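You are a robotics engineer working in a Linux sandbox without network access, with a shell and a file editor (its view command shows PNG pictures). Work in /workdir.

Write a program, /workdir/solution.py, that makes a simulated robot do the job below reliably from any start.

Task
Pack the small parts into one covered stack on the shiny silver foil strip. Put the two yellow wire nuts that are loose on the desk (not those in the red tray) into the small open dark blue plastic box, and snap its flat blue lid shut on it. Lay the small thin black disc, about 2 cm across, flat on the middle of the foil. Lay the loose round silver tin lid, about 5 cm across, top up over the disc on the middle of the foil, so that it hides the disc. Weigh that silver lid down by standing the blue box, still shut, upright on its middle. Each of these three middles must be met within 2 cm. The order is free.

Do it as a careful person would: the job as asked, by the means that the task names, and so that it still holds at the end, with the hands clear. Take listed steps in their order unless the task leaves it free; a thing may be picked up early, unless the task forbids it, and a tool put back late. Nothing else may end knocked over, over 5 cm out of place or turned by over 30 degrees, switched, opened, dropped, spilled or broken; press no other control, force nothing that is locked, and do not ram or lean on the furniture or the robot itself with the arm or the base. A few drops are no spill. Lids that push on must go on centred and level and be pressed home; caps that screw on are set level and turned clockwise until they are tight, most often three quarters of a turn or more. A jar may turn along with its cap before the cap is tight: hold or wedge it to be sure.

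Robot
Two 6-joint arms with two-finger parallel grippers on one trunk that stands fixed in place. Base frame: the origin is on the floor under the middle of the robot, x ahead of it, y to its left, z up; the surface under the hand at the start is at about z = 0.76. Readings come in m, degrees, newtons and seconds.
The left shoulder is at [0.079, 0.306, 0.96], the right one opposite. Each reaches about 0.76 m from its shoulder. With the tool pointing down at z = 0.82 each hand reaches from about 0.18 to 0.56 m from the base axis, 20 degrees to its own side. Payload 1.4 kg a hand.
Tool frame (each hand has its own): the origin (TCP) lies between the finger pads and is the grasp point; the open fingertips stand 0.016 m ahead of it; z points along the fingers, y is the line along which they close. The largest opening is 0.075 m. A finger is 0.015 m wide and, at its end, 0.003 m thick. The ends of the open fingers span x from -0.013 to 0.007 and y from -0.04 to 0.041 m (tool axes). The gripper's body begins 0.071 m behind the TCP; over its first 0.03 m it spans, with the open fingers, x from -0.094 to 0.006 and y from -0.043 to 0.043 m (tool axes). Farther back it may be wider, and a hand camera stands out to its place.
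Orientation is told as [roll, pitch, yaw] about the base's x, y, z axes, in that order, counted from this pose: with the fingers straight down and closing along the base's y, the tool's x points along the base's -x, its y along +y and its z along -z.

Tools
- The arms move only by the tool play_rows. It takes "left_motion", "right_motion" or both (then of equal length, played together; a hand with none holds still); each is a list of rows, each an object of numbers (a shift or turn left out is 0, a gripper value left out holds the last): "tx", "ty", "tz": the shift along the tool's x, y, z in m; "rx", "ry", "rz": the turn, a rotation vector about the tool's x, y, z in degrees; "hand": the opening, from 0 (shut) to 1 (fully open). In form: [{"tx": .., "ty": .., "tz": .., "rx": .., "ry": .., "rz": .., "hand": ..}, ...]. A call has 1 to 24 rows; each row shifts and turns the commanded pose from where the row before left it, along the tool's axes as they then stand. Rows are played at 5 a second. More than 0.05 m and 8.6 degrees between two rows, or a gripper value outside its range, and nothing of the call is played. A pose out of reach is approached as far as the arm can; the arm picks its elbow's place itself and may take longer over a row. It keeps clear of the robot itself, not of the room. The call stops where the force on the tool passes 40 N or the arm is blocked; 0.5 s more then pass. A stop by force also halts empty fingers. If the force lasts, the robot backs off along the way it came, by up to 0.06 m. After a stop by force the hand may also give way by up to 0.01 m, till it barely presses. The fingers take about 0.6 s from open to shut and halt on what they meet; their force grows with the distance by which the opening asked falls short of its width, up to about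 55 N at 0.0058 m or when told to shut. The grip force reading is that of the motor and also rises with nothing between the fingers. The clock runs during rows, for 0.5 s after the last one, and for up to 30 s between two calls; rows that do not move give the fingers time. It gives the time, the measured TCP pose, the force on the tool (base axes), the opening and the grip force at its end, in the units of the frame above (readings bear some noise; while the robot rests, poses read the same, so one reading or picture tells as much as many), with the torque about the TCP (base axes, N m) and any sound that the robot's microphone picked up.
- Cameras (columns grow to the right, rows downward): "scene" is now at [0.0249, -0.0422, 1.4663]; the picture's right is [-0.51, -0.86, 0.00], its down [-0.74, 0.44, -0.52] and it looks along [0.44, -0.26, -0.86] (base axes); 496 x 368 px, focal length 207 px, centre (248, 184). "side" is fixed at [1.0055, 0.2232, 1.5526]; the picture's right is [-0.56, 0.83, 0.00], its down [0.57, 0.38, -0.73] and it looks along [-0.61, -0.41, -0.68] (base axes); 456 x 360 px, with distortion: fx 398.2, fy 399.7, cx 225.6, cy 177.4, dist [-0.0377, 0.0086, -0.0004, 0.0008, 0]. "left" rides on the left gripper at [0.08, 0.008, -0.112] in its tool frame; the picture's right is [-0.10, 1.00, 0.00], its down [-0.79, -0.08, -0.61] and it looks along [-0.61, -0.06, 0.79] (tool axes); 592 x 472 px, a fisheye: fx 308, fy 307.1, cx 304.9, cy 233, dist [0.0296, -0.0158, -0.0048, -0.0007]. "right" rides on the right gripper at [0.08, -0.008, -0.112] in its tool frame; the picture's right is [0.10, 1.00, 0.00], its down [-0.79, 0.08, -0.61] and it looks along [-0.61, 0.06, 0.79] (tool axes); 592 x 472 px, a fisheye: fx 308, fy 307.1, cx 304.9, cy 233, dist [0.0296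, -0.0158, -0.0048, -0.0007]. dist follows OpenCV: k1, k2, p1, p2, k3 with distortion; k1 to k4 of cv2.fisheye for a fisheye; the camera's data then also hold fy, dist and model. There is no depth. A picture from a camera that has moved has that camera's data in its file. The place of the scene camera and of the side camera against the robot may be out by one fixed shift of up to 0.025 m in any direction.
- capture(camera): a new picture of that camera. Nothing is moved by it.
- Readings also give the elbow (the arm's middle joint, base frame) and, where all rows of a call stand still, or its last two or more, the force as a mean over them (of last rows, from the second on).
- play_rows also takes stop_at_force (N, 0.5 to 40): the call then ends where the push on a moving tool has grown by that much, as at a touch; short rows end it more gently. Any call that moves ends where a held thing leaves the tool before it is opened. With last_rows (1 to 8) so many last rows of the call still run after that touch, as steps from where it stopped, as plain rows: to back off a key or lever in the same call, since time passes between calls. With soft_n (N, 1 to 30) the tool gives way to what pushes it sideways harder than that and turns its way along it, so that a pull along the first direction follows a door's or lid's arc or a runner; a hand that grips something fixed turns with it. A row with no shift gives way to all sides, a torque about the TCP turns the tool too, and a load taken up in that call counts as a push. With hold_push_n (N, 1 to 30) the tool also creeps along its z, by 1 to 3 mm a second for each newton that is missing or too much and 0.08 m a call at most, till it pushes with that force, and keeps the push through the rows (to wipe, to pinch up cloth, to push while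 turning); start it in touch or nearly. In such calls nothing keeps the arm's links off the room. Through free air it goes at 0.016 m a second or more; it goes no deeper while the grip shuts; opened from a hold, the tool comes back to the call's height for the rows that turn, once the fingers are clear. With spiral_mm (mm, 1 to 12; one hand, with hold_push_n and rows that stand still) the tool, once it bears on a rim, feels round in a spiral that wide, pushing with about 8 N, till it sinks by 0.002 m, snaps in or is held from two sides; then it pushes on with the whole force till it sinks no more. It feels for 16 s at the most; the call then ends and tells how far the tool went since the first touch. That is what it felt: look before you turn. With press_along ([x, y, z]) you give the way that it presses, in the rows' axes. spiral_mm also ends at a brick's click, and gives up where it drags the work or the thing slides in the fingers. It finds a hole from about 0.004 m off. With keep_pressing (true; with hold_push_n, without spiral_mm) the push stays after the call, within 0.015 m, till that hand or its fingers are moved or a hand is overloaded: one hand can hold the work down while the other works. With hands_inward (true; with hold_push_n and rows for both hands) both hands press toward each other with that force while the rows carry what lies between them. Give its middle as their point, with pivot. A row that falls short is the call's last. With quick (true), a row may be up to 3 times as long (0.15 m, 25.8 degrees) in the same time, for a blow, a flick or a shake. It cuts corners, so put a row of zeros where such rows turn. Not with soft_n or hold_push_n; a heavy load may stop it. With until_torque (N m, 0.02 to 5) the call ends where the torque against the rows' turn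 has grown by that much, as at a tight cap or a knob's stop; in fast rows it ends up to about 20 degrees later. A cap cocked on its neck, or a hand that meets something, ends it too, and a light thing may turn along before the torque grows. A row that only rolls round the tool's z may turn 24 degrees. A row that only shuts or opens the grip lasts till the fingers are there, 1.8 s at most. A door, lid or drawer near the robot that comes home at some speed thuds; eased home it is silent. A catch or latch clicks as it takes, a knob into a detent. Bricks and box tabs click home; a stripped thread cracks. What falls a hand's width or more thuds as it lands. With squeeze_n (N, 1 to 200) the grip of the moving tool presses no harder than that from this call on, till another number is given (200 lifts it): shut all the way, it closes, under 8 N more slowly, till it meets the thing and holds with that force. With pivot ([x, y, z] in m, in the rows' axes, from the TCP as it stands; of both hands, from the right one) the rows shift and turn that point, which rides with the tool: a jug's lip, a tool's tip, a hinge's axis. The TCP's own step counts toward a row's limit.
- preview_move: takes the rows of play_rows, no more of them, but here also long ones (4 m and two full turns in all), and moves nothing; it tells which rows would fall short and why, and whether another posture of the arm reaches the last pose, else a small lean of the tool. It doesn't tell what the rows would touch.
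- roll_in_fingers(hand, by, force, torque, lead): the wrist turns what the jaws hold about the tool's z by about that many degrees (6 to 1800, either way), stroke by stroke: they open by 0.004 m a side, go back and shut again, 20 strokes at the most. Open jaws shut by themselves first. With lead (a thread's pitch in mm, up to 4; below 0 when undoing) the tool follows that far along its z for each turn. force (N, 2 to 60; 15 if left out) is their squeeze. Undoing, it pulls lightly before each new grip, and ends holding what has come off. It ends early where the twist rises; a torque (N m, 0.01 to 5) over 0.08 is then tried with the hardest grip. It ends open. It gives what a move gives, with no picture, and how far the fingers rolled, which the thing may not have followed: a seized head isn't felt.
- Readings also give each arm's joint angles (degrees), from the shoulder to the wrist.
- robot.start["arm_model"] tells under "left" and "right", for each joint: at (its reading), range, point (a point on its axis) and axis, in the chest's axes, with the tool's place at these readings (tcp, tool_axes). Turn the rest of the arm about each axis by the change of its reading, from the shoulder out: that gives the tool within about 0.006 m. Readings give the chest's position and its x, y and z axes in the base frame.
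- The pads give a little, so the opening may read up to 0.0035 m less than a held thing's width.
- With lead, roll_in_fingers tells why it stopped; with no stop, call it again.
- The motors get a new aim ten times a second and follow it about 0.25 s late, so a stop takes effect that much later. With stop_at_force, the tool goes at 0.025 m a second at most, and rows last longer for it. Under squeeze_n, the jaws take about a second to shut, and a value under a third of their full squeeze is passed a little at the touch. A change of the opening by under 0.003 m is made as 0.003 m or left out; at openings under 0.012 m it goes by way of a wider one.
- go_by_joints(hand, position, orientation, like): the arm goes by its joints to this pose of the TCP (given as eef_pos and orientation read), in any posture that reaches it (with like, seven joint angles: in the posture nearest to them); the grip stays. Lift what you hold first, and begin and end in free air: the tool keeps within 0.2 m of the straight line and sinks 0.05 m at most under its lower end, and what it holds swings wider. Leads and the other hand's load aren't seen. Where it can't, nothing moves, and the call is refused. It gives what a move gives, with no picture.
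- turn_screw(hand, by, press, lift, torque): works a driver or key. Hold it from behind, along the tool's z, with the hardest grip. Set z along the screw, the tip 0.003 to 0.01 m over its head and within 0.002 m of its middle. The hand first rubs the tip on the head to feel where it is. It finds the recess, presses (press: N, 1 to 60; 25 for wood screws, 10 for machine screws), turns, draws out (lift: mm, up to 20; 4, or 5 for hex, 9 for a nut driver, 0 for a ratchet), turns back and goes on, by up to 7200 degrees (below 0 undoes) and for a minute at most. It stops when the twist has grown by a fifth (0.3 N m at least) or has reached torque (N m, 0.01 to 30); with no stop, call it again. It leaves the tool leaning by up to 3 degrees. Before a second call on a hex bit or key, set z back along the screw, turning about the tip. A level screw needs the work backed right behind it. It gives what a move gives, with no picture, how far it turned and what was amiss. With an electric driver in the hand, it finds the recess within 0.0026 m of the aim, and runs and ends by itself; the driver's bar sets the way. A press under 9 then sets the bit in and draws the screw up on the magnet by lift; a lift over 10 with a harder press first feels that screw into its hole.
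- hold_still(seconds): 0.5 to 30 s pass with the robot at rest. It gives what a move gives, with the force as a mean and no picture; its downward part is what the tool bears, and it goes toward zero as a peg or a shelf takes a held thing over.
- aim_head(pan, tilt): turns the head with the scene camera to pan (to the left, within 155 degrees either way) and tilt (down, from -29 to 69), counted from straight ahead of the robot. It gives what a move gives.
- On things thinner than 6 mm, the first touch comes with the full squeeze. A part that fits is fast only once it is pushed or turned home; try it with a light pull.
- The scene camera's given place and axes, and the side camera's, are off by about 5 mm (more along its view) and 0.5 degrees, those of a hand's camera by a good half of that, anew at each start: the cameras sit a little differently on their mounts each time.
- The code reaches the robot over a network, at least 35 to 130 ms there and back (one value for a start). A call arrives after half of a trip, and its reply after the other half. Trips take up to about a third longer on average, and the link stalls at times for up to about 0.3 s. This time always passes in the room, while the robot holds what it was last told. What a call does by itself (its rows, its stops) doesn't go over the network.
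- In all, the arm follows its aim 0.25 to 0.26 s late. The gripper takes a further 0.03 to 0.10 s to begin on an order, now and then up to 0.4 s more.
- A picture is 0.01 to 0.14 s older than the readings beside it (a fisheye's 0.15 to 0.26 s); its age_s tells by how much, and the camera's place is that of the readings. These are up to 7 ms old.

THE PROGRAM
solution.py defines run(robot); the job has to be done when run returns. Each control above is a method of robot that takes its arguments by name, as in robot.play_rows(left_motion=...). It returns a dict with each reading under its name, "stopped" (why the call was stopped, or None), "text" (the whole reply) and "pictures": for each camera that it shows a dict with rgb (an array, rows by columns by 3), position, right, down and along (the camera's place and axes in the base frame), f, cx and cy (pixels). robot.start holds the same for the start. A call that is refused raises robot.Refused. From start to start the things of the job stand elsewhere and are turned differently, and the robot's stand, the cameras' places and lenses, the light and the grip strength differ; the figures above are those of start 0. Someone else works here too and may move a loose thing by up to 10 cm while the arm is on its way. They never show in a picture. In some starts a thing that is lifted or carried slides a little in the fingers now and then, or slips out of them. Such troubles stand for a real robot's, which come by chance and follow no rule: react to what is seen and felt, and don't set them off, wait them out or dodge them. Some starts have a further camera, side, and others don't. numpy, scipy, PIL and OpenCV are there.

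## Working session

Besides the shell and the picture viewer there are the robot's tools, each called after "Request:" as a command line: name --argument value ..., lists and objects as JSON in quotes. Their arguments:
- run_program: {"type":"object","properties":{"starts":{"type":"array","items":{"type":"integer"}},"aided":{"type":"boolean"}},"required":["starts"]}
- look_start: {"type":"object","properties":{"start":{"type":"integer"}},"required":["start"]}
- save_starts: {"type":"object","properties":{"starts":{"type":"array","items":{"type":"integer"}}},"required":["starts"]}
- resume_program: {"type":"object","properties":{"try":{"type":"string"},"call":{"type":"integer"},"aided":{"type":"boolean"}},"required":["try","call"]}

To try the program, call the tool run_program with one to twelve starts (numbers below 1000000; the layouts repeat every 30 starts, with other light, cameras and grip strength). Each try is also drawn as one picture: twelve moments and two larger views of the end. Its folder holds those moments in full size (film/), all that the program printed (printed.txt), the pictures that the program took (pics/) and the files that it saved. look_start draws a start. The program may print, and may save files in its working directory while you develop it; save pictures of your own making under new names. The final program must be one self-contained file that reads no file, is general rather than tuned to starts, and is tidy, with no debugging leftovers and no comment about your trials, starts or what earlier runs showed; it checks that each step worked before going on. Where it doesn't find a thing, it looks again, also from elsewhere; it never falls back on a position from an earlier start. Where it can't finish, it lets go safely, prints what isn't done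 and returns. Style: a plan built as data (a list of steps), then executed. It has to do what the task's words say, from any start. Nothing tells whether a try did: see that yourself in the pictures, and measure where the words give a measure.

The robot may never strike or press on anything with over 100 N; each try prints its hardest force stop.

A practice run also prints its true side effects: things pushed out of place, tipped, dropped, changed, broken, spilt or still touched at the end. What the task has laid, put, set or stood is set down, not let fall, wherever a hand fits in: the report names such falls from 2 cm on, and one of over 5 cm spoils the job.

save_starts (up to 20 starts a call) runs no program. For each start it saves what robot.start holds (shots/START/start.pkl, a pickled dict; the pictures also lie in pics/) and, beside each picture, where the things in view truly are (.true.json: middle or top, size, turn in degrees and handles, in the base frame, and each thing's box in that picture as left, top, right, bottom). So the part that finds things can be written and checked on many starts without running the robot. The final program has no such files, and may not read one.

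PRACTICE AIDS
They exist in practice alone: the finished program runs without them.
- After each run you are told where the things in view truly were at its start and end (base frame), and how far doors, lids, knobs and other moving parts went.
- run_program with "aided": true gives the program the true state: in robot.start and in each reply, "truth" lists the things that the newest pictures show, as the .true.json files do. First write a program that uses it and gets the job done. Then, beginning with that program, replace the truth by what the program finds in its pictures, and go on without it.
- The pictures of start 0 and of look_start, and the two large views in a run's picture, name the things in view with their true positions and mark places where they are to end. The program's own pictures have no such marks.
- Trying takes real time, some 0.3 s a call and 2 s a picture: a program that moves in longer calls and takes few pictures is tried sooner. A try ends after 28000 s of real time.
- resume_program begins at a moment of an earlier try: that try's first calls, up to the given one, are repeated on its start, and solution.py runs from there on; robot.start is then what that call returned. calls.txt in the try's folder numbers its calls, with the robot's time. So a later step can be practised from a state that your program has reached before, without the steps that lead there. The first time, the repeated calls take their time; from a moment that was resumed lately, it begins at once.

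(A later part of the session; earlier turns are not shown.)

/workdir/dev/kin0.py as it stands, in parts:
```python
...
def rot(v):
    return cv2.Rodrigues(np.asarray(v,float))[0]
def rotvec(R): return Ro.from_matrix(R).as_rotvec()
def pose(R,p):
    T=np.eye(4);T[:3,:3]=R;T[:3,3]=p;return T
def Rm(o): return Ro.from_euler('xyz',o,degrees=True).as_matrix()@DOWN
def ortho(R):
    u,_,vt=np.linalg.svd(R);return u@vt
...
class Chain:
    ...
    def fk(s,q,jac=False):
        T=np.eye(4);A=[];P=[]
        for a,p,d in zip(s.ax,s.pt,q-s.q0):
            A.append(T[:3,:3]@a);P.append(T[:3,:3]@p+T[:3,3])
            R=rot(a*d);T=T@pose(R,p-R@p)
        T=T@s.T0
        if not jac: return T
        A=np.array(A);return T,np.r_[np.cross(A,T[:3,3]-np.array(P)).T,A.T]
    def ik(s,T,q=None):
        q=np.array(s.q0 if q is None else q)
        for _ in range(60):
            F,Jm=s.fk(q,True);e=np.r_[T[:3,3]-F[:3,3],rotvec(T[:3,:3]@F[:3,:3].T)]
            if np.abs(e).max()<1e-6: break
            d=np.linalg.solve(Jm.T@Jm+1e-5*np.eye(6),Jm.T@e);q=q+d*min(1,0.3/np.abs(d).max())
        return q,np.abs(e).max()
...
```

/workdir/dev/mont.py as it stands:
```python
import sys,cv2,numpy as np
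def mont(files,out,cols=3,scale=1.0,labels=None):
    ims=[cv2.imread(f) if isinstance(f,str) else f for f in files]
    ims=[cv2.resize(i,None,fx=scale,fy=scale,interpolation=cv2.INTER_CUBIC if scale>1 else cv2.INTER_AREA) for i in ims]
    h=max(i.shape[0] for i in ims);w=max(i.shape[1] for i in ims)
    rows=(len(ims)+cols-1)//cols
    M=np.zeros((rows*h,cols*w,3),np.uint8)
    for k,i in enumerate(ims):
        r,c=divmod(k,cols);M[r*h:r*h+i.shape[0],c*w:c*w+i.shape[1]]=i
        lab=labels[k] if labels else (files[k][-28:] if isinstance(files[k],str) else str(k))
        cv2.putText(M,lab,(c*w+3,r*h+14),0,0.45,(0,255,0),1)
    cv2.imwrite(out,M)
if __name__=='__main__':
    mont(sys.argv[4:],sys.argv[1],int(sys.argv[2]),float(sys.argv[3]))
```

Request:
run_program --starts '[2]' --aided true

```text
start 2: the program ran to its end; ended at 120 s after 132 calls; force stops 0; side effects: none; picture: runs/005_start2/film.png
truly, at the start (base frame, m): yellow wire nut middle [0.378, 0.223, 0.769], turned 170.0 degrees; blue pill box middle [0.328, -0.029, 0.781], turned -90.0 degrees; yellow wire nut middle [0.308, 0.09, 0.769], turned -122.0 degrees; lens cap middle [0.253, 0.14, 0.763], turned -18.0 degrees; antistatic bag middle [0.234, -0.14, 0.767], its own corners [[0.213, -0.066, 0.761], [0.217, -0.214, 0.76], [0.254, -0.212, 0.771], [0.25, -0.067, 0.774]], 100% lying open; wide screw tin lid middle [0.22, -0.01, 0.765], turned -90.0 degrees; blue pill box lid middle [0.32, -0.18, 0.763], turned -90.0 degrees; black patch cable middle [0.433, 0.291, 0.763]; loyalty card middle [0.474, 0.064, 0.76], turned -101.0 degrees; desk display middle [0.516, 0.245, 0.81], turned -34.0 degrees; plastic vial middle [0.513, 0.158, 0.764], turned -86.0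 degrees; screw bag middle [0.495, -0.111, 0.765], its own corners [[0.448, -0.125, 0.765], [0.509, -0.158, 0.764], [0.54, -0.099, 0.765], [0.481, -0.067, 0.766]], 100% lying open; white dimmer knob middle [0.542, -0.024, 0.814], turned to -0.0 degrees (shut 0.0, open 300.0); white dimmer middle [0.542, -0.024, 0.793], turned -82.0 degrees; narrow screw tin lid middle [0.25, 0.45, 0.793], turned -90.0 degrees; white metal box middle [0.543, -0.032, 0.78], turned -82.0 degrees
truly, at the end (base frame, m): yellow wire nut middle [0.378, 0.223, 0.769], turned 170.0 degrees; blue pill box middle [0.328, -0.029, 0.781], turned -90.0 degrees; yellow wire nut middle [0.308, 0.09, 0.769], turned -122.0 degrees; lens cap middle [0.253, 0.14, 0.763], turned -18.0 degrees; antistatic bag middle [0.234, -0.14, 0.767], its own corners [[0.213, -0.066, 0.761], [0.217, -0.214, 0.76], [0.254, -0.212, 0.771], [0.25, -0.067, 0.774]], 100% lying open; wide screw tin lid middle [0.22, -0.01, 0.765], turned -90.0 degrees; loyalty card middle [0.474, 0.064, 0.76], turned -101.0 degrees; black patch cable middle [0.433, 0.291, 0.763]; second plate screw middle [0.536, 0.017, 0.806], turned to 1080.0 degrees (shut 1080.0, open 0.0); plastic vial middle [0.513, 0.158, 0.764], turned -86.0 degrees; desk display middle [0.516, 0.245, 0.81], turned -34.0 degrees; white dimmer knob middle [0.542, -0.024, 0.814], turned to -0.0 degrees (shut 0.0, open 300.0); white dimmer middle [0.542, -0.024, 0.793], turned -82.0 degrees; white metal box middle [0.543, -0.032, 0.78], turned -82.0 degrees; narrow screw tin lid middle [0.25, 0.45, 0.793], turned -90.0 degrees; patch cable plug middle [0.561, 0.171, 0.763], turned 86.0 degrees
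truly, parts that move: white dimmer knob turns from 0 (shut) to 300 (open) degrees: -0 at the start, -0 to -0 on the way, -0 at the end; clamp strap slides from 2 (shut) to 0 (open) mm: 0.1 at the start, 0.1 to 0.1 on the way, 0.1 at the end; near clamp screw turns from 720 (shut) to 0 (open) degrees: 0 at the start, 0 to 0 on the way, 0 at the end; second plate screw turns from 1080 (shut) to 0 (open) degrees: 1080 at the start, 1080 to 1080 on the way, 1080 at the end
STOP touch stopped in row 9 (right hand): the force on the tool changed by as much as was asked; the commanded pose now lies on the row's line, as far along as the tool got
08]
left_orientation: [0.3, -0.1, 0.1]
left_force: [0.0, 0.2, 0.1]
left_moment: [0.02, -0.05, 0.01]
left_gripper_width: 0.075
left_gripper_force: 0.1
left_joint angles: [-24.6, 3.6, 0.0, 98.4, 77.8, 90.3, -24.5]
left_elbow: [0.0932, 0.315, 1.2231]
right_eef_pos: [0.2614, -0.2599, 0.7755]
right_orientation: [-0.2, -0.2, 0.3]
right_force: [-1.7, 0.3, 0.2]
right_moment: [0.04, 0.03, 0.05]
right_gripper_width: 0.075
right_gripper_force: 0.1
right_joint angles: [9.5, 15.8, 0.0, 139.7, 24.4, 90.2, 9.2]
right_elbow: [0.151, -0.285, 1.2141]
right joints allow a turn about the tool's z of: [110.0, -110.0]
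chest position: [-0.0001, -0.0002, 0.9601]
chest axes: [[1.0, 0.0, 0.0], [0.0, 1.0, 0.0], [0.0, 0.0, 1.0]]
head pan, tilt: [4.9, 61.9]
stopped in row 9 (right hand): the force on the tool changed by as much as was asked; the commanded pose now lies on the row's line, as far along as the tool got
[0.2588, -0.2598, 0.777] [-0.2, 0.4, 0.3] [1.2, -0.6, -3.4]
[0.258, -0.2602, 0.7813] [-0.2, 0.4, 0.3] [0.6, -0.2, -2.4]
[0.2563, -0.2606, 0.785] [-0.3, 0.6, 0.3] [0.5, -0.2, -2.8]
[0.2572, -0.2604, 0.7883] [-0.3, 0.6, 0.3] [0.9, 0.3, -4.2]
[0.2573, -0.2604, 0.7928] [-0.3, 0.6, 0.3] [0.0, 0.2, -2.9]
[0.2579, -0.2604, 0.7967] [-0.3, 0.6, 0.3] [0.3, -0.2, -2.1]
[0.2588, -0.2604, 0.8372] [-0.3, 0.4, 0.2] [0.1, 1.8, -2.5]
105.1 [0.2581, -0.2601, 0.8776] [-0.3, 0.5, 0.3] [0.1, -0.3, -1.6]
[0.3036, 0.1007, 0.9259] [80.5, -1.0, -0.5]
[0.27, 0.2014, 0.9901] [-19.4, 0.0, -0.2]
[0.326, 0.2217, 0.9699] [-39.4, 0.0, 0.2]
```

```bash
cd /workdir; python3 - <<'E'
import pickle,sys,cv2
sys.path.insert(0,'dev')
from mont import mont
st,L=pickle.load(open('runs/005_start2/log.pkl','rb'))
def im(r): return list(r['pictures'].values())[0]['rgb'][...,::-1].copy()
g=lambda i:(255*(i/255.)**0.7).astype('uint8')
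ims=[g(im(r)) for t,r,c,_ in L if t=='shape']
caps=[im(r) for t,r,c,_ in L if t in('cap','touchcap')]
mont(ims+caps[-3:-1],'view/a.png',3,1.05)
E
```

```text
(no output)
```

View /workdir/view/a.png

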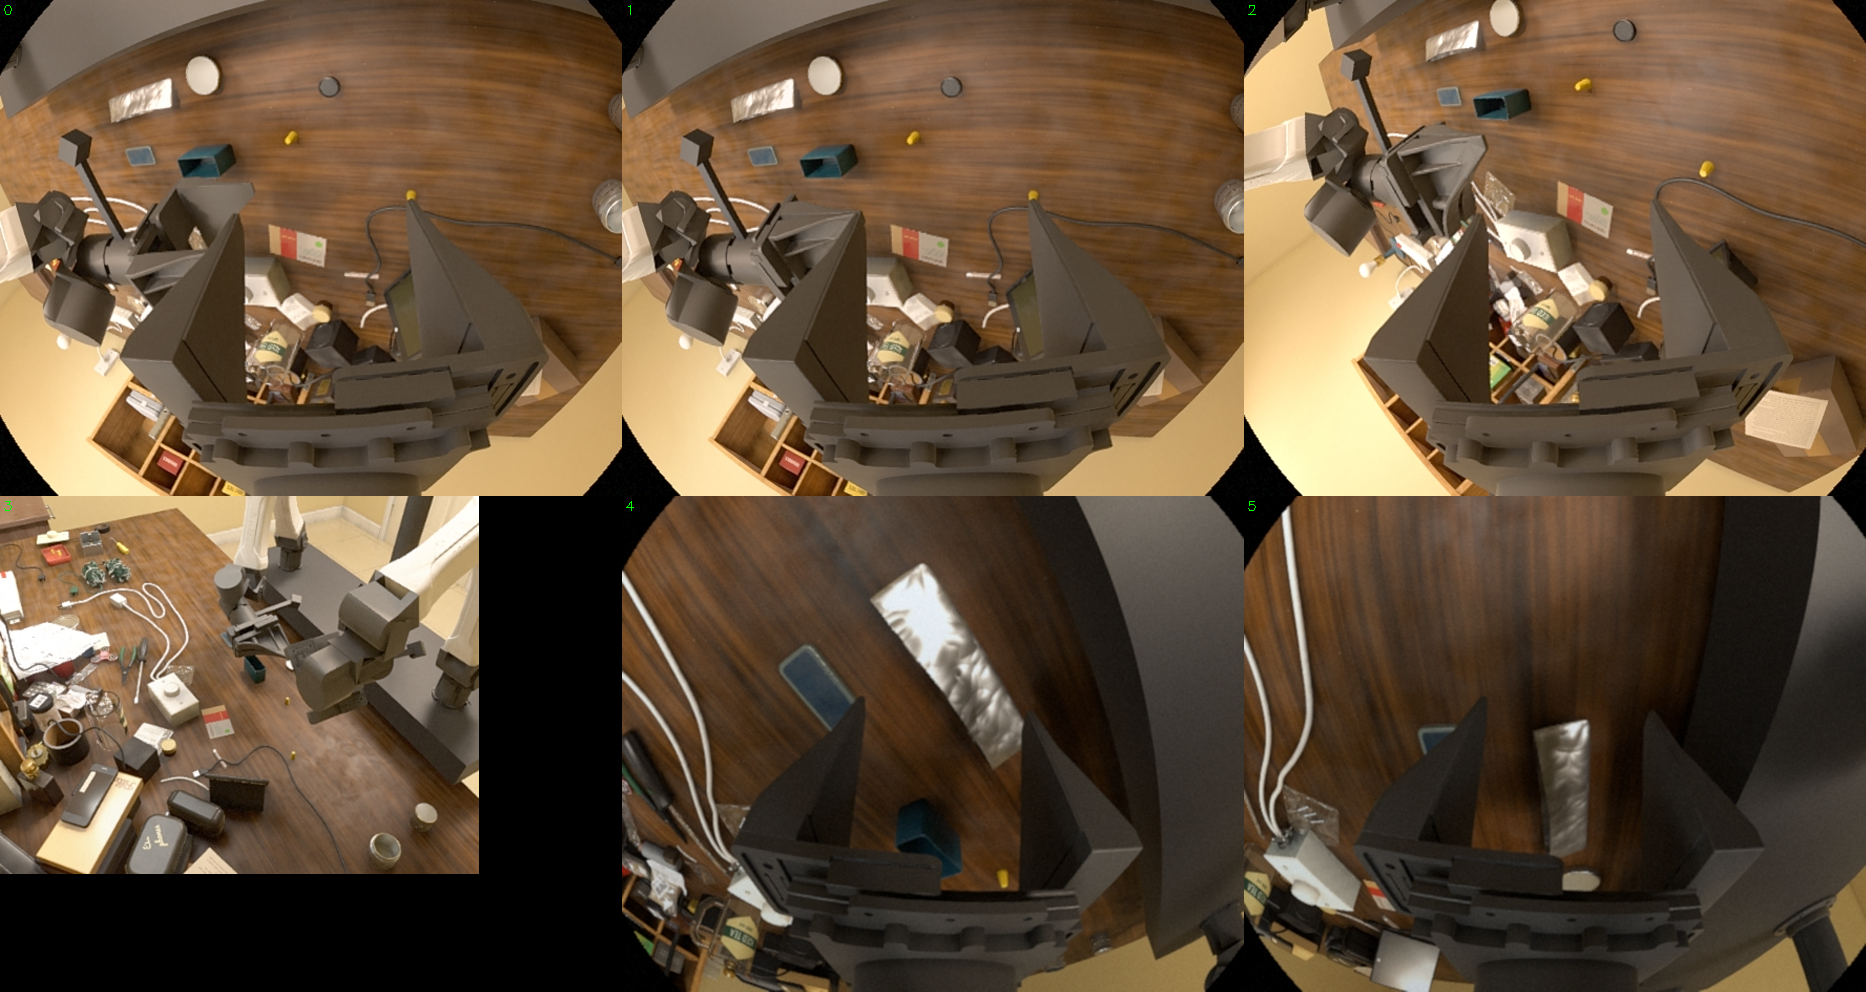

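```bash
cd /workdir; cat > dev/cam0.py <<'E'
import numpy as np,cv2
def campose(p):
    from kin0 import ortho,pose
    return pose(ortho(np.c_[p['right'],p['down'],p['along']]),p['position'])
def project(p,T,P):
    X=(np.asarray(P)-T[:3,3])@T[:3,:3]
    if p.get('model')=='fisheye':
        r=np.hypot(X[...,0],X[...,1])+1e-12;th=np.arctan2(r,X[...,2]);k=p['dist'];t2=th*th
        s=th*(1+t2*(k[0]+t2*(k[1]+t2*(k[2]+t2*k[3]))))/r
    else:
        s=1/np.maximum(X[...,2],1e-6)
        if 'dist' in p:
            r2=(X[...,0]**2+X[...,1]**2)*s*s;s=s*(1+p['dist'][0]*r2+p['dist'][1]*r2**2)
    return np.stack([p['cx']+p['f']*s*X[...,0],p['cy']+p.get('fy',p['f'])*s*X[...,1]],-1)
def rays(p,uv):
    uv=np.asarray(uv,float);x=(uv[...,0]-p['cx'])/p['f'];y=(uv[...,1]-p['cy'])/p['fy'];rd=np.hypot(x,y)+1e-12;th=rd.copy();k=p['dist']
    for _ in range(8):
        t2=th*th;th=rd/(1+t2*(k[0]+t2*(k[1]+t2*(k[2]+t2*k[3]))))
    return np.stack([np.sin(th)*x/rd,np.sin(th)*y/rd,np.cos(th)],-1)
E
cat > dev/a1.py <<'E'
import pickle,sys,cv2,numpy as np
sys.path.insert(0,'dev')
from mont import mont
from kin0 import *
from cam0 import *
st,L=pickle.load(open('runs/005_start2/log.pkl','rb'))
out=[]
for t,r,c,last in L:
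    if t=='shape' and 'left' in r['pictures']:
        p=r['pictures']['left'];T=pose(Rm(last['right_orientation']),last['right_eef_pos'])
        x,z=np.meshgrid(np.arange(0.06,-0.12,-0.0003),np.arange(-0.14,0.05,0.0003))
        P=np.stack([x,0*x,z],-1)@T[:3,:3].T+T[:3,3]
        uv=project(p,campose(p),P).astype('float32')
        im=cv2.remap(p['rgb'][...,::-1],uv[...,0],uv[...,1],cv2.INTER_CUBIC);im=(255*(im/255.)**0.7).astype('uint8')
        for k in range(0,19):
            for j in range(19): cv2.circle(im,(int(k*33.33),int(j*33.33)),1,(0,0,255) if (k,j)!=(6,14) else (0,255,0),-1)
        out.append(im)
mont(out[1:],'view/a.png',2,1.2)
ch=Chain(st,'right');prev=None
for t,r,c,last in L[:106]:
    if t=='hold':
        T=pose(Rm(r['right_orientation']),r['right_eef_pos']);qr=np.radians(r['right_joint angles'])[J]
        q,_=ch.ik(T,qr);qc,_=ch.ik(c['right'],qr)
        if prev is not None: print('dq',np.degrees(qc-prev).round(0),'lag',np.degrees(qc-q).round(2),'ik-read',np.degrees(q-qr).round(1),((T-c['right'])[:3,3]*1e3).round(1))
        prev=qc
E
python3 dev/a1.py
```

```text
dq [  9.  14. -20.   6.  -0.   9.] lag [ 0.25  0.52 -0.39  0.3  -0.01  0.55] ik-read [ 0.   0.   0.  -0.1 -0.1 -0.1] [ 1.1 -1.7  1.6]
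dq [-14.  -2.  14. -12.   0. -14.] lag [-0.17 -0.54  0.45 -0.3  -0.23 -0.27] ik-read [-0.  -0.  -0.   0.   0.   0.1] [ 0.1  0.8 -1.5]
dq [-10. -22.  30.  -8.   0. -10.] lag [-0.27 -0.82  0.5  -0.47 -0.31 -0.47] ik-read [-0.  -0.  -0.1 -0.   0.  -0. ] [-0.1  0.7 -1.5]
dq [ 19.  13. -17.   4.  -0. -21.] lag [ 0.24  0.44 -0.18  0.25  0.08 -0.16] ik-read [-0.  -0.1  0.   0.  -0.1 -0. ] [ 1.  -0.5  1.5]
dq [  5.  -2.   2.  -1.  -0. -35.] lag [ 0.22 -0.71  0.36 -0.37  0.01 -0.38] ik-read [-0.1  0.   0.1 -0.  -0.   0. ] [ 0.4 -1.  -2.2]
dq [-12.  -6.   8.  -2.   0. 108.] lag [-0.22 -1.05  0.63 -0.53  0.05  0.28] ik-read [ 0.  -0.1 -0.   0.   0.1  0. ] [-0.8  1.1 -2.8]
dq [  9.  -7.  14. -22.  14. -32.] lag [ 0.1  -0.74  0.52 -0.54  0.09 -0.56] ik-read [ 0.  -0.   0.1 -0.   0.1 -0. ] [ 0.1  0.1 -1.8]
dq [-11.  29. -34.  36. -25. -11.] lag [-0.08  0.63 -0.56  0.48 -0.07 -0.18] ik-read [ 0.  -0.   0.1 -0.   0.   0. ] [-0.4  0.2  1. ]
dq [ -3. -25.  32. -34.  -7.  -0.] lag [-0.14 -0.67  0.34 -0.15 -0.42  0.04] ik-read [ 0.  -0.   0.  -0.1 -0.  -0. ] [ 0.6 -0.1 -2.6]
dq [ 14.  21. -30.  33.  31.  15.] lag [ 0.07  0.6  -0.34  0.27  0.33  0.47] ik-read [ 0.  0. -0.  0. -0. -0.] [-0.4  0.1  1.9]
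dq [ -7. -11.  19. -22. -14.  -8.] lag [-0.14 -0.89  0.61 -0.45 -0.44 -0.44] ik-read [-0.   0.   0.   0.1  0.  -0. ] [ 0.5  0.1 -2.5]
dq [-16.  -7.   9.  -2.   0. -16.] lag [-0.23 -0.9   0.58 -0.57 -0.61 -0.53] ik-read [-0.   0.1 -0.   0.1 -0.1 -0. ] [-0.1 -0.3 -2. ]
dq [  0.   5.   6. -11.  -0.  -0.] lag [-0.18  0.39  0.63 -0.61 -0.6  -0.38] ik-read [-0.1  0.1 -0.1  0.1  0.  -0.1] [2.5 0.4 4. ]
dq [-0.  4.  3. -6.  0. -0.] lag [-0.17  0.54  0.31 -0.48 -0.69 -0.37] ik-read [ 0.  -0.  -0.  -0.   0.1  0. ] [ 1.9 -0.2  3.5]
dq [-0. -4. -3.  6.  0. -0.] lag [-0.17 -0.74 -0.3  -0.08 -0.63 -0.37] ik-read [ 0.  0. -0.  0.  0.  0.] [-3.4 -2.1 -4.4]
dq [ 1. -3.  5. -1.  0.  1.] lag [ 0.21 -0.69  0.6  -0.72 -0.64  0.11] ik-read [-0.   0.  -0.  -0.1  0.   0.1] [ 0.6 -2.9 -0.9]
dq [-1.  3. -5.  1. -0. -1.] lag [-0.11  0.49 -0.18  0.17 -0.41 -0.21] ik-read [ 0.  -0.   0.  -0.   0.  -0.1] [ 0.8 -0.2  1.5]
dq [-1.  3. -5.  2. -0. -1.] lag [-0.04  0.47 -0.14  0.16 -0.4  -0.14] ik-read [-0.  -0.  -0.1  0.1  0.  -0. ] [ 1.1 -0.5  1.7]
dq [ 1. -3.  5. -2.  0.  1.] lag [ 0.38 -1.1   0.45 -0.35 -0.36  0.28] ik-read [-0.  -0.   0.   0.  -0.   0.1] [ 0.2 -3.3 -3.6]
dq [-3. -1.  2. -1. -0. -3.] lag [-0.07 -0.87  0.38 -0.3  -0.48 -0.17] ik-read [-0.  -0.   0.   0.   0.1 -0. ] [-0.4 -1.1 -2.7]
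dq [ 3.  1. -2.  1.  0.  3.] lag [ 0.34  0.22 -0.29  0.02 -0.41  0.34] ik-read [-0.   0.1 -0.   0.   0.  -0. ] [-0.1 -3.4  0. ]
dq [ 3.  1. -2.  1.  0.  3.] lag [ 0.12  0.52 -0.31  0.17 -0.39  0.22] ik-read [ 0.1  0.   0.  -0.   0.1  0.1] [ 0.6 -1.8  1.3]
dq [-3. -1.  2. -1. -0. -3.] lag [-0.22 -0.8   0.56 -0.36 -0.41 -0.32] ik-read [-0.  -0.  -0.   0.   0.   0.1] [ 0.3  0.3 -1.9]
dq [  2.   1.  -1.   0.  -0. -13.] lag [ 0.17 -0.25 -0.29  0.07 -0.43 -0.23] ik-read [ 0.  -0.   0.  -0.1  0.   0. ] [-1.2 -2.6 -2.1]
dq [-2. -1.  1. -0.  0. 13.] lag [-0.11 -0.58  0.19 -0.16 -0.32  0.29] ik-read [-0.1  0.1 -0.   0.   0.  -0.1] [-0.6 -0.9 -2.1]
dq [-2. -1.  1. -0. -0. 13.] lag [-0.12 -0.84  0.33 -0.21 -0.35  0.48] ik-read [-0.   0.  -0.   0.   0.1 -0. ] [-0.6 -1.  -2.9]
dq [  2.   1.  -1.   0.   0. -13.] lag [ 0.14  0.13 -0.19  0.04 -0.32 -0.36] ik-read [-0. -0. -0.  0.  0. -0.] [-0.1 -1.5 -0.1]
dq [-0. -5. -6. 11.  0. -0.] lag [ 0.08 -0.53 -0.36  0.2  -0.37 -0.41] ik-read [ 0.1  0.1  0.  -0.   0.1  0.1] [-1.3 -1.8 -3.9]
dq [ 19.  18. -27.   9.  -0.  19.] lag [ 0.19  0.57 -0.62  0.62 -0.1   0.29] ik-read [ 0. -0. -0. -0.  0. -0.] [ 1.2 -1.2  0.9]
dq [ 11.  25. -45.  19.   0. -19.] lag [ 0.2   1.05 -0.99  0.84  0.07 -0.5 ] ik-read [ 0.  -0.1  0.2 -0.2  0.   0. ] [1.7 0.5 3.8]
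dq [  9. -17.  31. -14.   0.   9.] lag [ 0.27 -1.1   0.42 -0.39  0.16  0.38] ik-read [-0.1 -0.  -0.  -0.   0.   0. ] [ 0.9 -1.9 -5.6]
dq [-25. -33.  59. -26.  -0.   5.] lag [-0.24 -0.43  0.09 -0.21 -0.09 -0.24] ik-read [-0.  0.  0.  0. -0. -0.] [-1.5  0.  -1.3]
dq [  9.   2.  -2.   0.  -0. -51.] lag [ 0.16 -0.1   0.26 -0.13 -0.1  -0.34] ik-read [-0. -0.  0. -0.  0. -0.] [1.1 0.1 0.5]
dq [-14. -14.  18.  -4.  -0. -44.] lag [-0.14 -0.05  0.06 -0.34 -0.16 -0.04] ik-read [ 0.1 -0.   0.  -0.1  0.1  0.1] [-0.9 -0.5  0.3]
```

View /workdir/view/a.png

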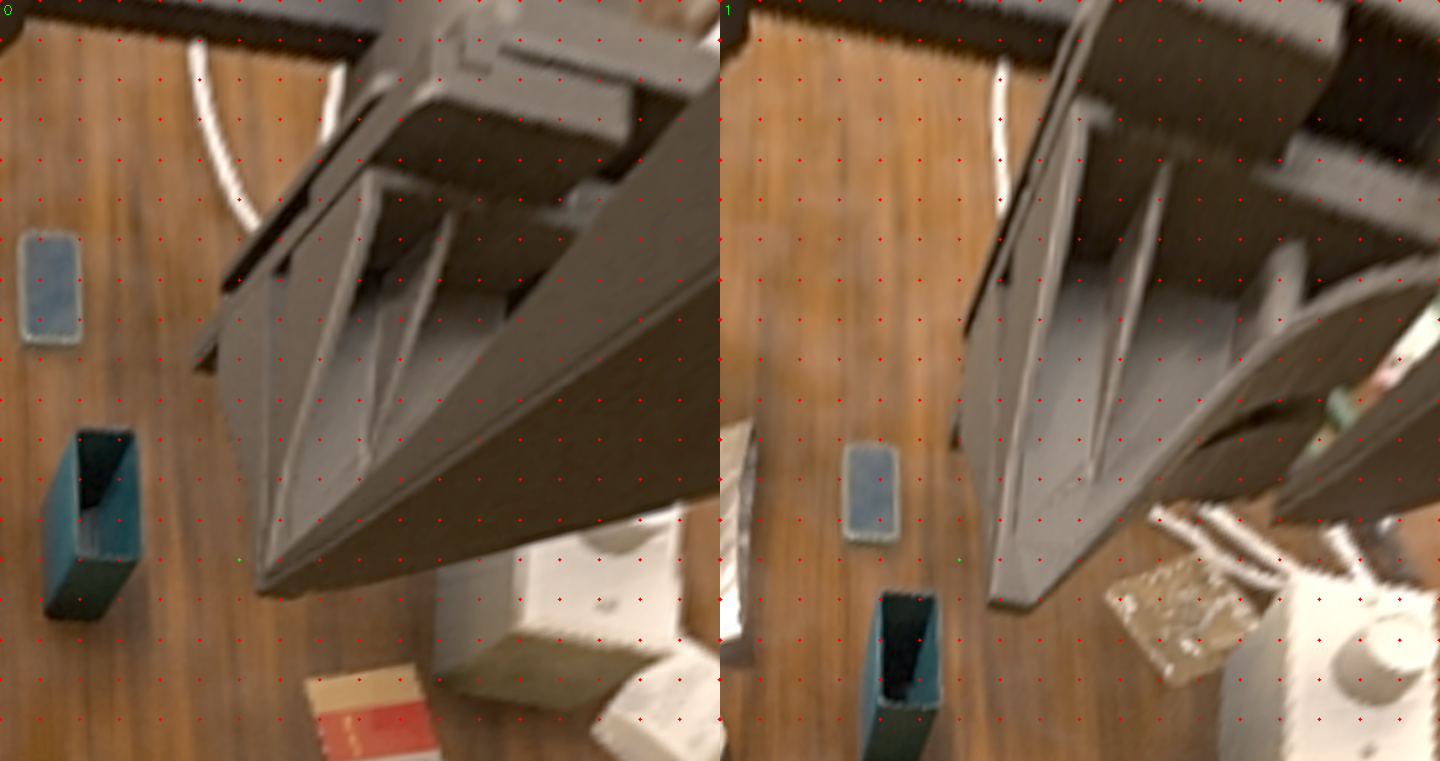

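```bash
cd /workdir; cat > dev/ba0.py <<'E'
import pickle,sys,cv2,numpy as np,itertools,time
sys.path.insert(0,'dev')
from mont import mont
from kin0 import *
from cam0 import *
from scipy.optimize import least_squares
import scipy.sparse as sp
run=sys.argv[1];side='right'
st,L=pickle.load(open(run+'/log.pkl','rb'))
V=[]
for t,r,c,last in L:
    if t in('cap','touchcap') and side in r['pictures']:
        p=r['pictures'][side];V.append(dict(p=p,T0=campose(p),last=last,truth=r['truth'],cmd=c[side]))
print(len(V),[t.get('box') for t in V[0]['truth']][:4])
def pnp(v):
    T=[t for t in v['truth'] if 'box' in t and 'size' in t and max(t['size'])<0.09 and min(t['box'])>2 and t['box'][2]<588 and t['box'][3]<468]
    def mk(x): return pose(rot(x[:3])@v['T0'][:3,:3],v['T0'][:3,3]+x[3:])
    def res(x):
        out=[]
        for t in T:
            C=np.array(list(itertools.product([-.5,.5],repeat=3)))*t['size']
            C=C@Ro.from_euler('z',t['yaw'],degrees=True).as_matrix().T+t['centre']
            u=project(v['p'],mk(x),C);b=np.r_[u.min(0),u.max(0)]-t['box'];out+=[(b[0]+b[2])/2,(b[1]+b[3])/2]
        return np.r_[out,(x[3:]-[.01,0,0])/0.01,(x[:3]-np.radians([-2,3,-6]))/0.03]
    return mk(least_squares(res,np.zeros(6),loss='soft_l1').x)
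for v in V: v['T']=pnp(v)
RES=0.0006;X0,Y0=0.15,-0.42;NX,NY=520,1100
gx,gy=np.meshgrid(X0+RES*np.arange(NX),Y0+RES*np.arange(NY),indexing='ij')
G=np.stack([gx,gy,0*gx+0.76],-1).astype('float32')
def woodmask(rgb):
    f=cv2.GaussianBlur(rgb,(0,0),1.5).astype('float32')+2
    a=np.log(f[...,0]/f[...,2]);b=np.log(f[...,0]/f[...,1])
    m=((a>0.42)&(b>0.25)&(b<0.9)&(f[...,0]<215)).astype('uint8')
    m[330:]=0
    return cv2.erode(m,np.ones((7,7)))
def orth(v):
    uv=project(v['p'],v['T'],G).astype('float32')
    g=np.log(v['p']['rgb'].astype('float32').sum(2)+20)
    m=cv2.remap(woodmask(v['p']['rgb']),uv[...,0],uv[...,1],cv2.INTER_NEAREST).astype('float32')
    d=G-v['T'][:3,3];m*=(np.hypot(d[...,0],d[...,1])<-1.2*d[...,2])
    o=cv2.remap(g,uv[...,0],uv[...,1],cv2.INTER_CUBIC)
    bl=lambda s:cv2.GaussianBlur(o*m,(0,0),s)/(cv2.GaussianBlur(m,(0,0),s)+1e-4)
    return (bl(1.5)-bl(7))*m,m
def ground(r,T):
    d=r@T[:3,:3].T;return (T[:3,3]+d*((0.76-T[2,3])/d[:,2:]))[:,:2]
for it in range(4):
    O=[orth(v) for v in V];M=[];W=32;S=10 if it<2 else 4
    for i,j in itertools.combinations(range(len(V)),2):
        if not(j-i<3 or i in(0,2,3,11,12,13) or j in (11,12,13,29)): continue
        (a,ma),(b,mb)=O[i],O[j];pts=[]
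        ok=cv2.blur(ma*mb,(2*W+2*S,2*W+2*S))
        for x in range(W+S,NX-W-S,48):
            for y in range(W+S,NY-W-S,48):
                if ok[x,y]<0.9: continue
                c=cv2.matchTemplate(b[x-W-S:x+W+S,y-W-S:y+W+S],a[x-W:x+W,y-W:y+W],cv2.TM_CCOEFF_NORMED)
                u,w=np.unravel_index(c.argmax(),c.shape)
                if c[u,w]<0.6 or not(0<u<2*S and 0<w<2*S): continue
                n=c[u-1:u+2,w-1:w+2];gr=np.array([n[2,1]-n[0,1],n[1,2]-n[1,0]])/2
                hxy=(n[2,2]+n[0,0]-n[2,0]-n[0,2])/4
                H=-np.array([[n[2,1]+n[0,1]-2*n[1,1],hxy],[hxy,n[1,2]+n[1,0]-2*n[1,1]]])
                if np.linalg.eigvalsh(H)[0]<=1e-4: continue
                d=np.array([u-S,w-S])+np.linalg.solve(H,gr)
                pts.append((G[x,y],G[x,y]+np.r_[d*RES,0],np.linalg.cholesky(H/(1.02-c[u,w])).T))
        if len(pts)>3:
            A=np.array([p[0] for p in pts]);B=np.array([p[1] for p in pts])
            M.append((i,j,(A-V[i]['T'][:3,3])@V[i]['T'][:3,:3],(B-V[j]['T'][:3,3])@V[j]['T'][:3,:3],np.array([p[2] for p in pts])))
    def mk(x): return [pose(rot(y[:3])@v['T'][:3,:3],v['T'][:3,3]+y[3:]) for v,y in zip(V,x.reshape(-1,6))]
    def res(x):
        T=mk(x);out=[np.einsum('nij,nj->ni',w,(ground(a,T[i])-ground(b,T[j]))/RES).ravel()*5 for i,j,a,b,w in M]
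        return np.concatenate(out+[x*np.tile([30,30,30,200,200,200],len(V))])
    Sp=sp.lil_matrix((len(res(np.zeros(6*len(V)))),6*len(V)));k=0
    for i,j,a,b,w in M: Sp[k:k+2*len(a),6*i:6*i+6]=1;Sp[k:k+2*len(a),6*j:6*j+6]=1;k+=2*len(a)
    for q in range(6*len(V)): Sp[k+q,q]=1
    x=np.zeros(6*len(V))
    from scipy.optimize._numdiff import approx_derivative,group_columns
    for _ in range(6):
        f=res(x);Jm=approx_derivative(res,x,method='2-point',abs_step=1e-6,sparsity=Sp).toarray();w=1/(1+f*f);w[k:]=1
        Hs=Jm.T@(Jm*w[:,None]);x=x-np.linalg.solve(Hs,Jm.T@(w*f))
    for v,T in zip(V,mk(x)): v['T']=T
    print(it,k//2,np.median(np.abs(res(x)[:k])),np.abs(x.reshape(-1,6)).mean(0))
sd=np.sqrt(np.diag(np.linalg.inv(Hs))).reshape(-1,6)
for v,s in zip(V,sd): v['sd']=s
pickle.dump((st,V),open(run+'/ba.pkl','wb'))
mont([np.clip(128+o*1500,0,255).astype('uint8')[...,None].repeat(3,2) for o,m in [O[0],O[4],O[12],O[14]]],'view/a.png',2,0.7)
E
time python3 dev/ba0.py runs/005_start2
```

```text
36 [None, None, None, None]
0 3143 4.175515776794906 [0.01561603 0.0034948  0.00308276 0.00117713 0.00189794 0.00294167]
1 4453 0.4028851141629505 [0.0007753  0.00157148 0.00127832 0.00046923 0.00115043 0.00508404]
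2 4758 0.3524924853478948 [0.00050947 0.00072802 0.00216091 0.00057857 0.00151122 0.00518187]
3 4472 0.34396620795489813 [0.00067013 0.00027999 0.00435719 0.00050315 0.00143062 0.00487621]
real	0m21.542s
user	0m23.927s
sys	0m0.784s
```

View /workdir/view/a.png

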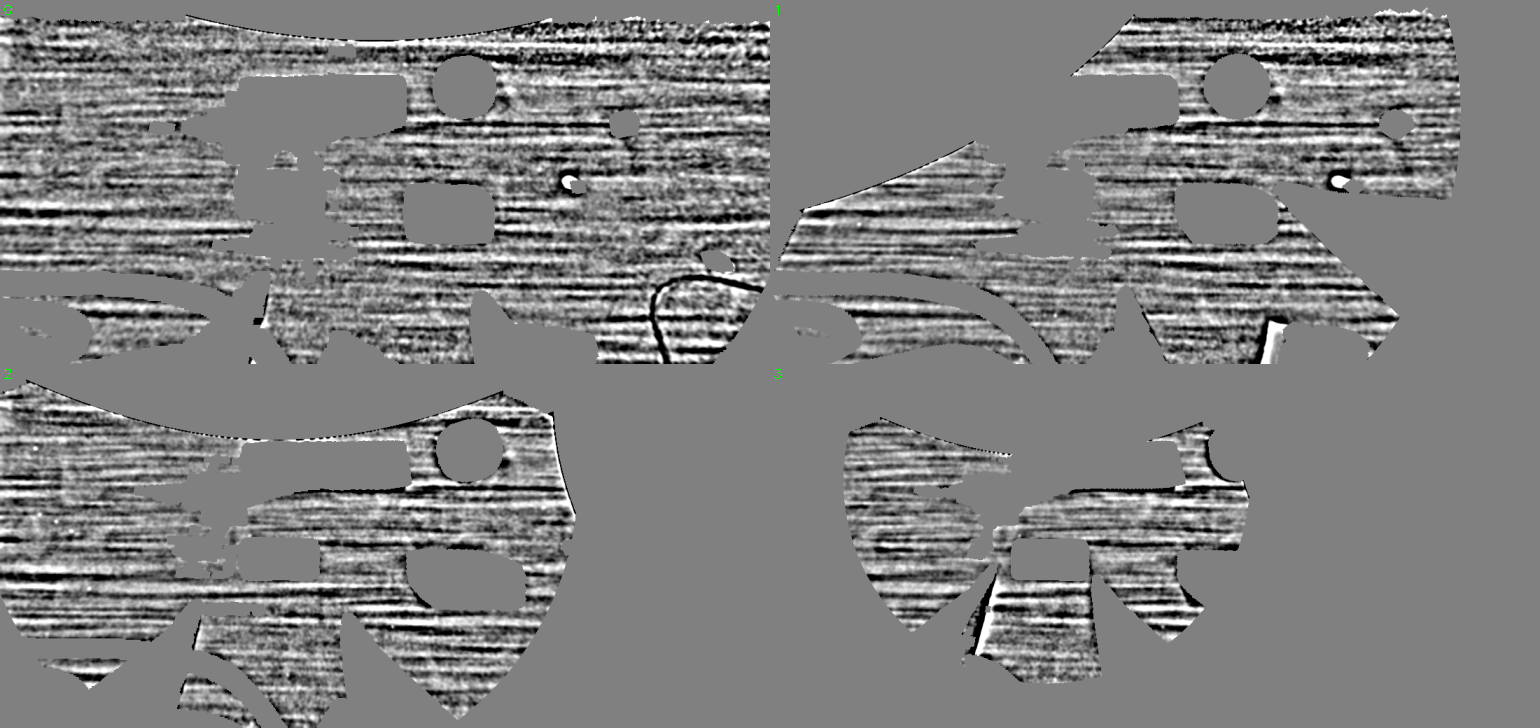

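```bash
cd /workdir; python3 - <<'E'
s=open('dev/ba0.py').read()
s=s.replace("(ground(a,T[i])-ground(b,T[j]))/RES).ravel()*5","(ground(a,T[i])-ground(b,T[j]))/RES).ravel()*5*(V[i]['T'][2,3]+V[j]['T'][2,3]-1.52)/(T[i][2,3]+T[j][2,3]-1.52)")
s=s.replace("range(4):","range(5):").replace("it<2","it<3")
open('dev/ba0.py','w').write(s)
E
python3 dev/ba0.py runs/005_start2
cat > dev/fit0.py <<'E'
import pickle,sys,numpy as np
sys.path.insert(0,'dev')
from kin0 import *
from scipy.optimize import least_squares
np.set_printoptions(suppress=True,linewidth=200,precision=2)
st,V=pickle.load(open(sys.argv[1]+'/ba.pkl','rb'))
ch=Chain(st,'right')
C=[np.linalg.inv(pose(Rm(v['last']['right_orientation']),v['last']['right_eef_pos']))@v['T0'] for v in V]
TC=np.mean(C,0);TC[:3,:3]=ortho(TC[:3,:3]);print(TC[:3,3]*1e3,np.std(C,0)[:3,3]*1e3)
for v in V:
    qr=np.radians(v['last']['right_joint angles'])[J]
    v['q'],_=ch.ik(v['T0']@np.linalg.inv(TC),qr);v['lag']=ch.ik(v['cmd'],qr)[0]-v['q']
    F,Jm=ch.fk(v['q'],True);v['J']=Jm
V=[v for v in V if v['sd'][4]<2*np.median([w['sd'][4] for w in V])];print(len(V))
def D(x): return pose(rot(x[:3]),x[3:6])
def resid(x,mode):
    out=[]
    for v in V:
        dq=x[4:10].copy()
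        if 'b' in mode: dq+=x[16:22]*np.clip(v['lag']/np.radians(0.2),-1,1)
        if 'g' in mode: dq+=x[22:28]*(v['J'][2]-0.044*0)
        if 's' in mode: dq+=x[28:34]*(v['q']-V[0]['q'])
        P=ch.fk(v['q']+dq)@TC@D(x[10:16])
        E=v['T'].copy();E[:3,3]=(E[:3,3]-[0.3,0,0.76])*(1+x[3]);E=pose(rot([0,0,x[2]]),[0.3+x[0],x[1],0.76])@E
        out.append(np.r_[np.degrees(rotvec(E[:3,:3]@P[:3,:3].T)),(E-P)[:3,3]*1e3])
    return np.array(out)
for mode in ['','b','g','s','bg','bgs']:
    pr=np.r_[[.02,.02,.1,.1],[0.06]*6,[0.006]*3,[0.003]*3,[0.02]*6,[0.2]*6,[0.05]*6]
    r=least_squares(lambda x:np.r_[(resid(x,mode)/[.15,.15,.15,.5,.5,.5]).ravel(),x/pr],np.zeros(34),loss='soft_l1',x_scale=pr)
    x=r.x;R=resid(x,mode)
    print(mode,'rms',R.std(0),'scale',x[3].round(3),'dq',np.degrees(x[4:10]),'cam',np.degrees(x[10:13]),x[13:16]*1e3,'\n   b',np.degrees(x[16:22]),'g',np.degrees(x[22:28]),'s',x[28:34]*100)
    if mode=='': R0=R
print(np.c_[R0,R][10:26])
E
python3 dev/fit0.py runs/005_start2
```

```text
36 [None, None, None, None]
0 3143 4.254085250977749 [0.01526496 0.00364663 0.00306057 0.00101952 0.00129144 0.00117172]
1 4676 0.42440756555084697 [7.24205682e-04 1.47775535e-03 7.61273896e-04 1.20406421e-04
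 9.03042939e-05 9.35782636e-05]
2 4697 0.3691512232413783 [7.48092410e-05 2.65962091e-04 1.11710307e-03 4.89670020e-05
 2.20307141e-05 2.50985708e-05]
3 5624 0.39160587922824147 [0.00052776 0.0005676  0.00039555 0.00010754 0.00011916 0.00010084]
4 5619 0.3763902550044661 [2.23510507e-04 1.60919821e-04 1.00224656e-04 4.06975779e-05
 2.02577341e-05 4.85123849e-05]
[  79.83   -8.07 -111.89] [0.2  0.23 0.14]
31
 rms [0.14 0.14 0.14 0.56 1.97 0.51] scale 0.012 dq [-1.34  0.4  -0.06  3.1  -0.52  5.3 ] cam [-0.12  0.07  0.19] [-2.82 -0.52  1.96] 
   b [0. 0. 0. 0. 0. 0.] g [0. 0. 0. 0. 0. 0.] s [0. 0. 0. 0. 0. 0.]
b rms [0.12 0.12 0.07 0.45 2.03 0.38] scale 0.012 dq [-1.26  0.53 -0.17  2.91 -0.39  5.39] cam [0.02 0.02 0.12] [-2.1  -0.05  1.52] 
   b [-0.16 -0.04  0.01 -0.01  0.2  -0.03] g [0. 0. 0. 0. 0. 0.] s [0. 0. 0. 0. 0. 0.]
g rms [0.11 0.16 0.14 0.51 1.81 0.48] scale 0.008 dq [-1.59  0.01 -0.34  3.   -0.41  5.22] cam [0.16 0.12 0.24] [-2.58 -0.82  2.42] 
   b [-0. -0.  0. -0.  0. -0.] g [-0.   -0.6  -2.55 -2.08 -3.93  1.26] s [0. 0. 0. 0. 0. 0.]
s rms [0.13 0.15 0.13 0.58 1.91 0.48] scale 0.007 dq [-1.62  0.2   0.21  2.99 -0.56  5.29] cam [-0.13  0.05  0.17] [-2.75 -1.46  3.2 ] 
   b [-0.  0. -0. -0. -0.  0.] g [ 0.  0. -0.  0. -0. -0.] s [-0.21 -0.07 -0.5  -0.61 -0.44 -0.35]
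bg rms [0.11 0.11 0.07 0.4  1.89 0.38] scale 0.009 dq [-1.58  0.19 -0.46  2.82 -0.34  5.31] cam [0.28 0.06 0.15] [-1.87 -0.39  1.86] 
   b [-0.16 -0.04  0.01 -0.02  0.18 -0.04] g [ 0.   -0.46 -2.52 -2.08 -5.28 -0.33] s [0. 0. 0. 0. 0. 0.]
bgs rms [0.11 0.11 0.06 0.42 1.84 0.34] scale 0.01 dq [-1.58  0.47 -0.75  2.8  -0.39  5.24] cam [0.19 0.02 0.11] [-1.68 -0.53  2.14] 
   b [-0.17 -0.04  0.   -0.02  0.18 -0.05] g [-0.    1.19 -4.42 -0.2  -3.52  0.32] s [ 0.48  1.16  0.26 -0.13 -0.53  0.25]
[[ 0.   -0.01  0.03 -0.29  0.01  0.39 -0.04  0.   -0.05  0.02 -0.35  0.16]
 [-0.02 -0.02  0.04 -0.04  0.37  0.26 -0.07  0.01  0.   -0.14  0.01  0.08]
 [ 0.07 -0.05  0.07  0.17  0.09 -0.49  0.04 -0.07 -0.    0.25 -0.33 -0.43]
 [ 0.04 -0.   -0.18  0.34 -0.72 -0.12  0.   -0.03 -0.02 -0.09 -0.   -0.08]
 [ 0.05 -0.12  0.09 -0.27  0.42  0.38  0.   -0.06  0.13 -0.32  0.41  0.2 ]
 [ 0.07 -0.07  0.08  0.15  0.32  0.31  0.03 -0.04  0.11  0.09  0.31  0.13]
 [ 0.07  0.07 -0.18  0.52 -1.02  0.07  0.05  0.03 -0.01  0.   -0.17  0.13]
 [ 0.06 -0.    0.07 -0.04  0.43 -0.22  0.04 -0.03  0.12 -0.1   0.51 -0.17]
 [ 0.04 -0.08 -0.19  0.38 -1.    0.26 -0.01 -0.03 -0.03 -0.11 -0.15  0.07]
 [ 0.03 -0.08 -0.16  0.78 -0.78  0.13 -0.03 -0.04 -0.    0.27 -0.02 -0.07]
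 [ 0.07 -0.01  0.07 -0.55  0.06 -0.02  0.05 -0.06 -0.01 -0.34 -0.34  0.04]
 [-0.02  0.04 -0.23  0.09 -1.06  0.18 -0.01  0.04 -0.01 -0.09 -0.39  0.26]
 [ 0.02  0.04  0.12 -0.37  0.16 -0.01  0.    0.   -0.03 -0.23  0.05  0.05]
 [ 0.1   0.05  0.12  0.29  0.37 -0.01  0.04 -0.    0.05  0.19  0.37  0.05]
 [ 0.06 -0.06 -0.24  0.33 -0.5  -0.17  0.02 -0.03  0.01 -0.14  0.11 -0.32]
 [ 0.11 -0.06 -0.24  0.1  -0.6  -0.35  0.09 -0.08 -0.05  0.01 -0.09 -0.28]]
```

```bash
cd /workdir; python3 - <<'E'
import sys,cv2,numpy as np
sys.path.insert(0,'dev')
from mont import mont
S=[]
for s in range(40):
    for c in('left','right'):
        i=cv2.imread(f'shots/{s}/pics/000_{c}.png');p=i[60:200,200:400].reshape(-1,3);m=np.median(p,0);f=np.median(i[400:440,250:350].reshape(-1,3),0)
        g=i[400:440,280:320,1].astype('float32');n=(g-cv2.GaussianBlur(g,(0,0),2)).std()
        S.append((s,c,m,f,n,cv2.Laplacian(i[...,1],cv2.CV_32F).std()))
R=[x for x in S if x[1]=='right' or x[0] not in (0,5,7,8,11,13,29,30,35,37,38)]
pick=[]
for key in [lambda x:x[2].sum(),lambda x:x[2][2]/x[2][0],lambda x:x[3][2]/x[3][0],lambda x:x[5]]:
    o=sorted(R,key=key);pick+=[o[0],o[1],o[-2],o[-1]]
mont([cv2.imread(f'shots/{x[0]}/pics/000_{x[1]}.png')[:330] for x in pick],'view/a.png',4,0.8,[f'{x[0]} {x[1]}' for x in pick])
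E
```

```text
(no output)
```

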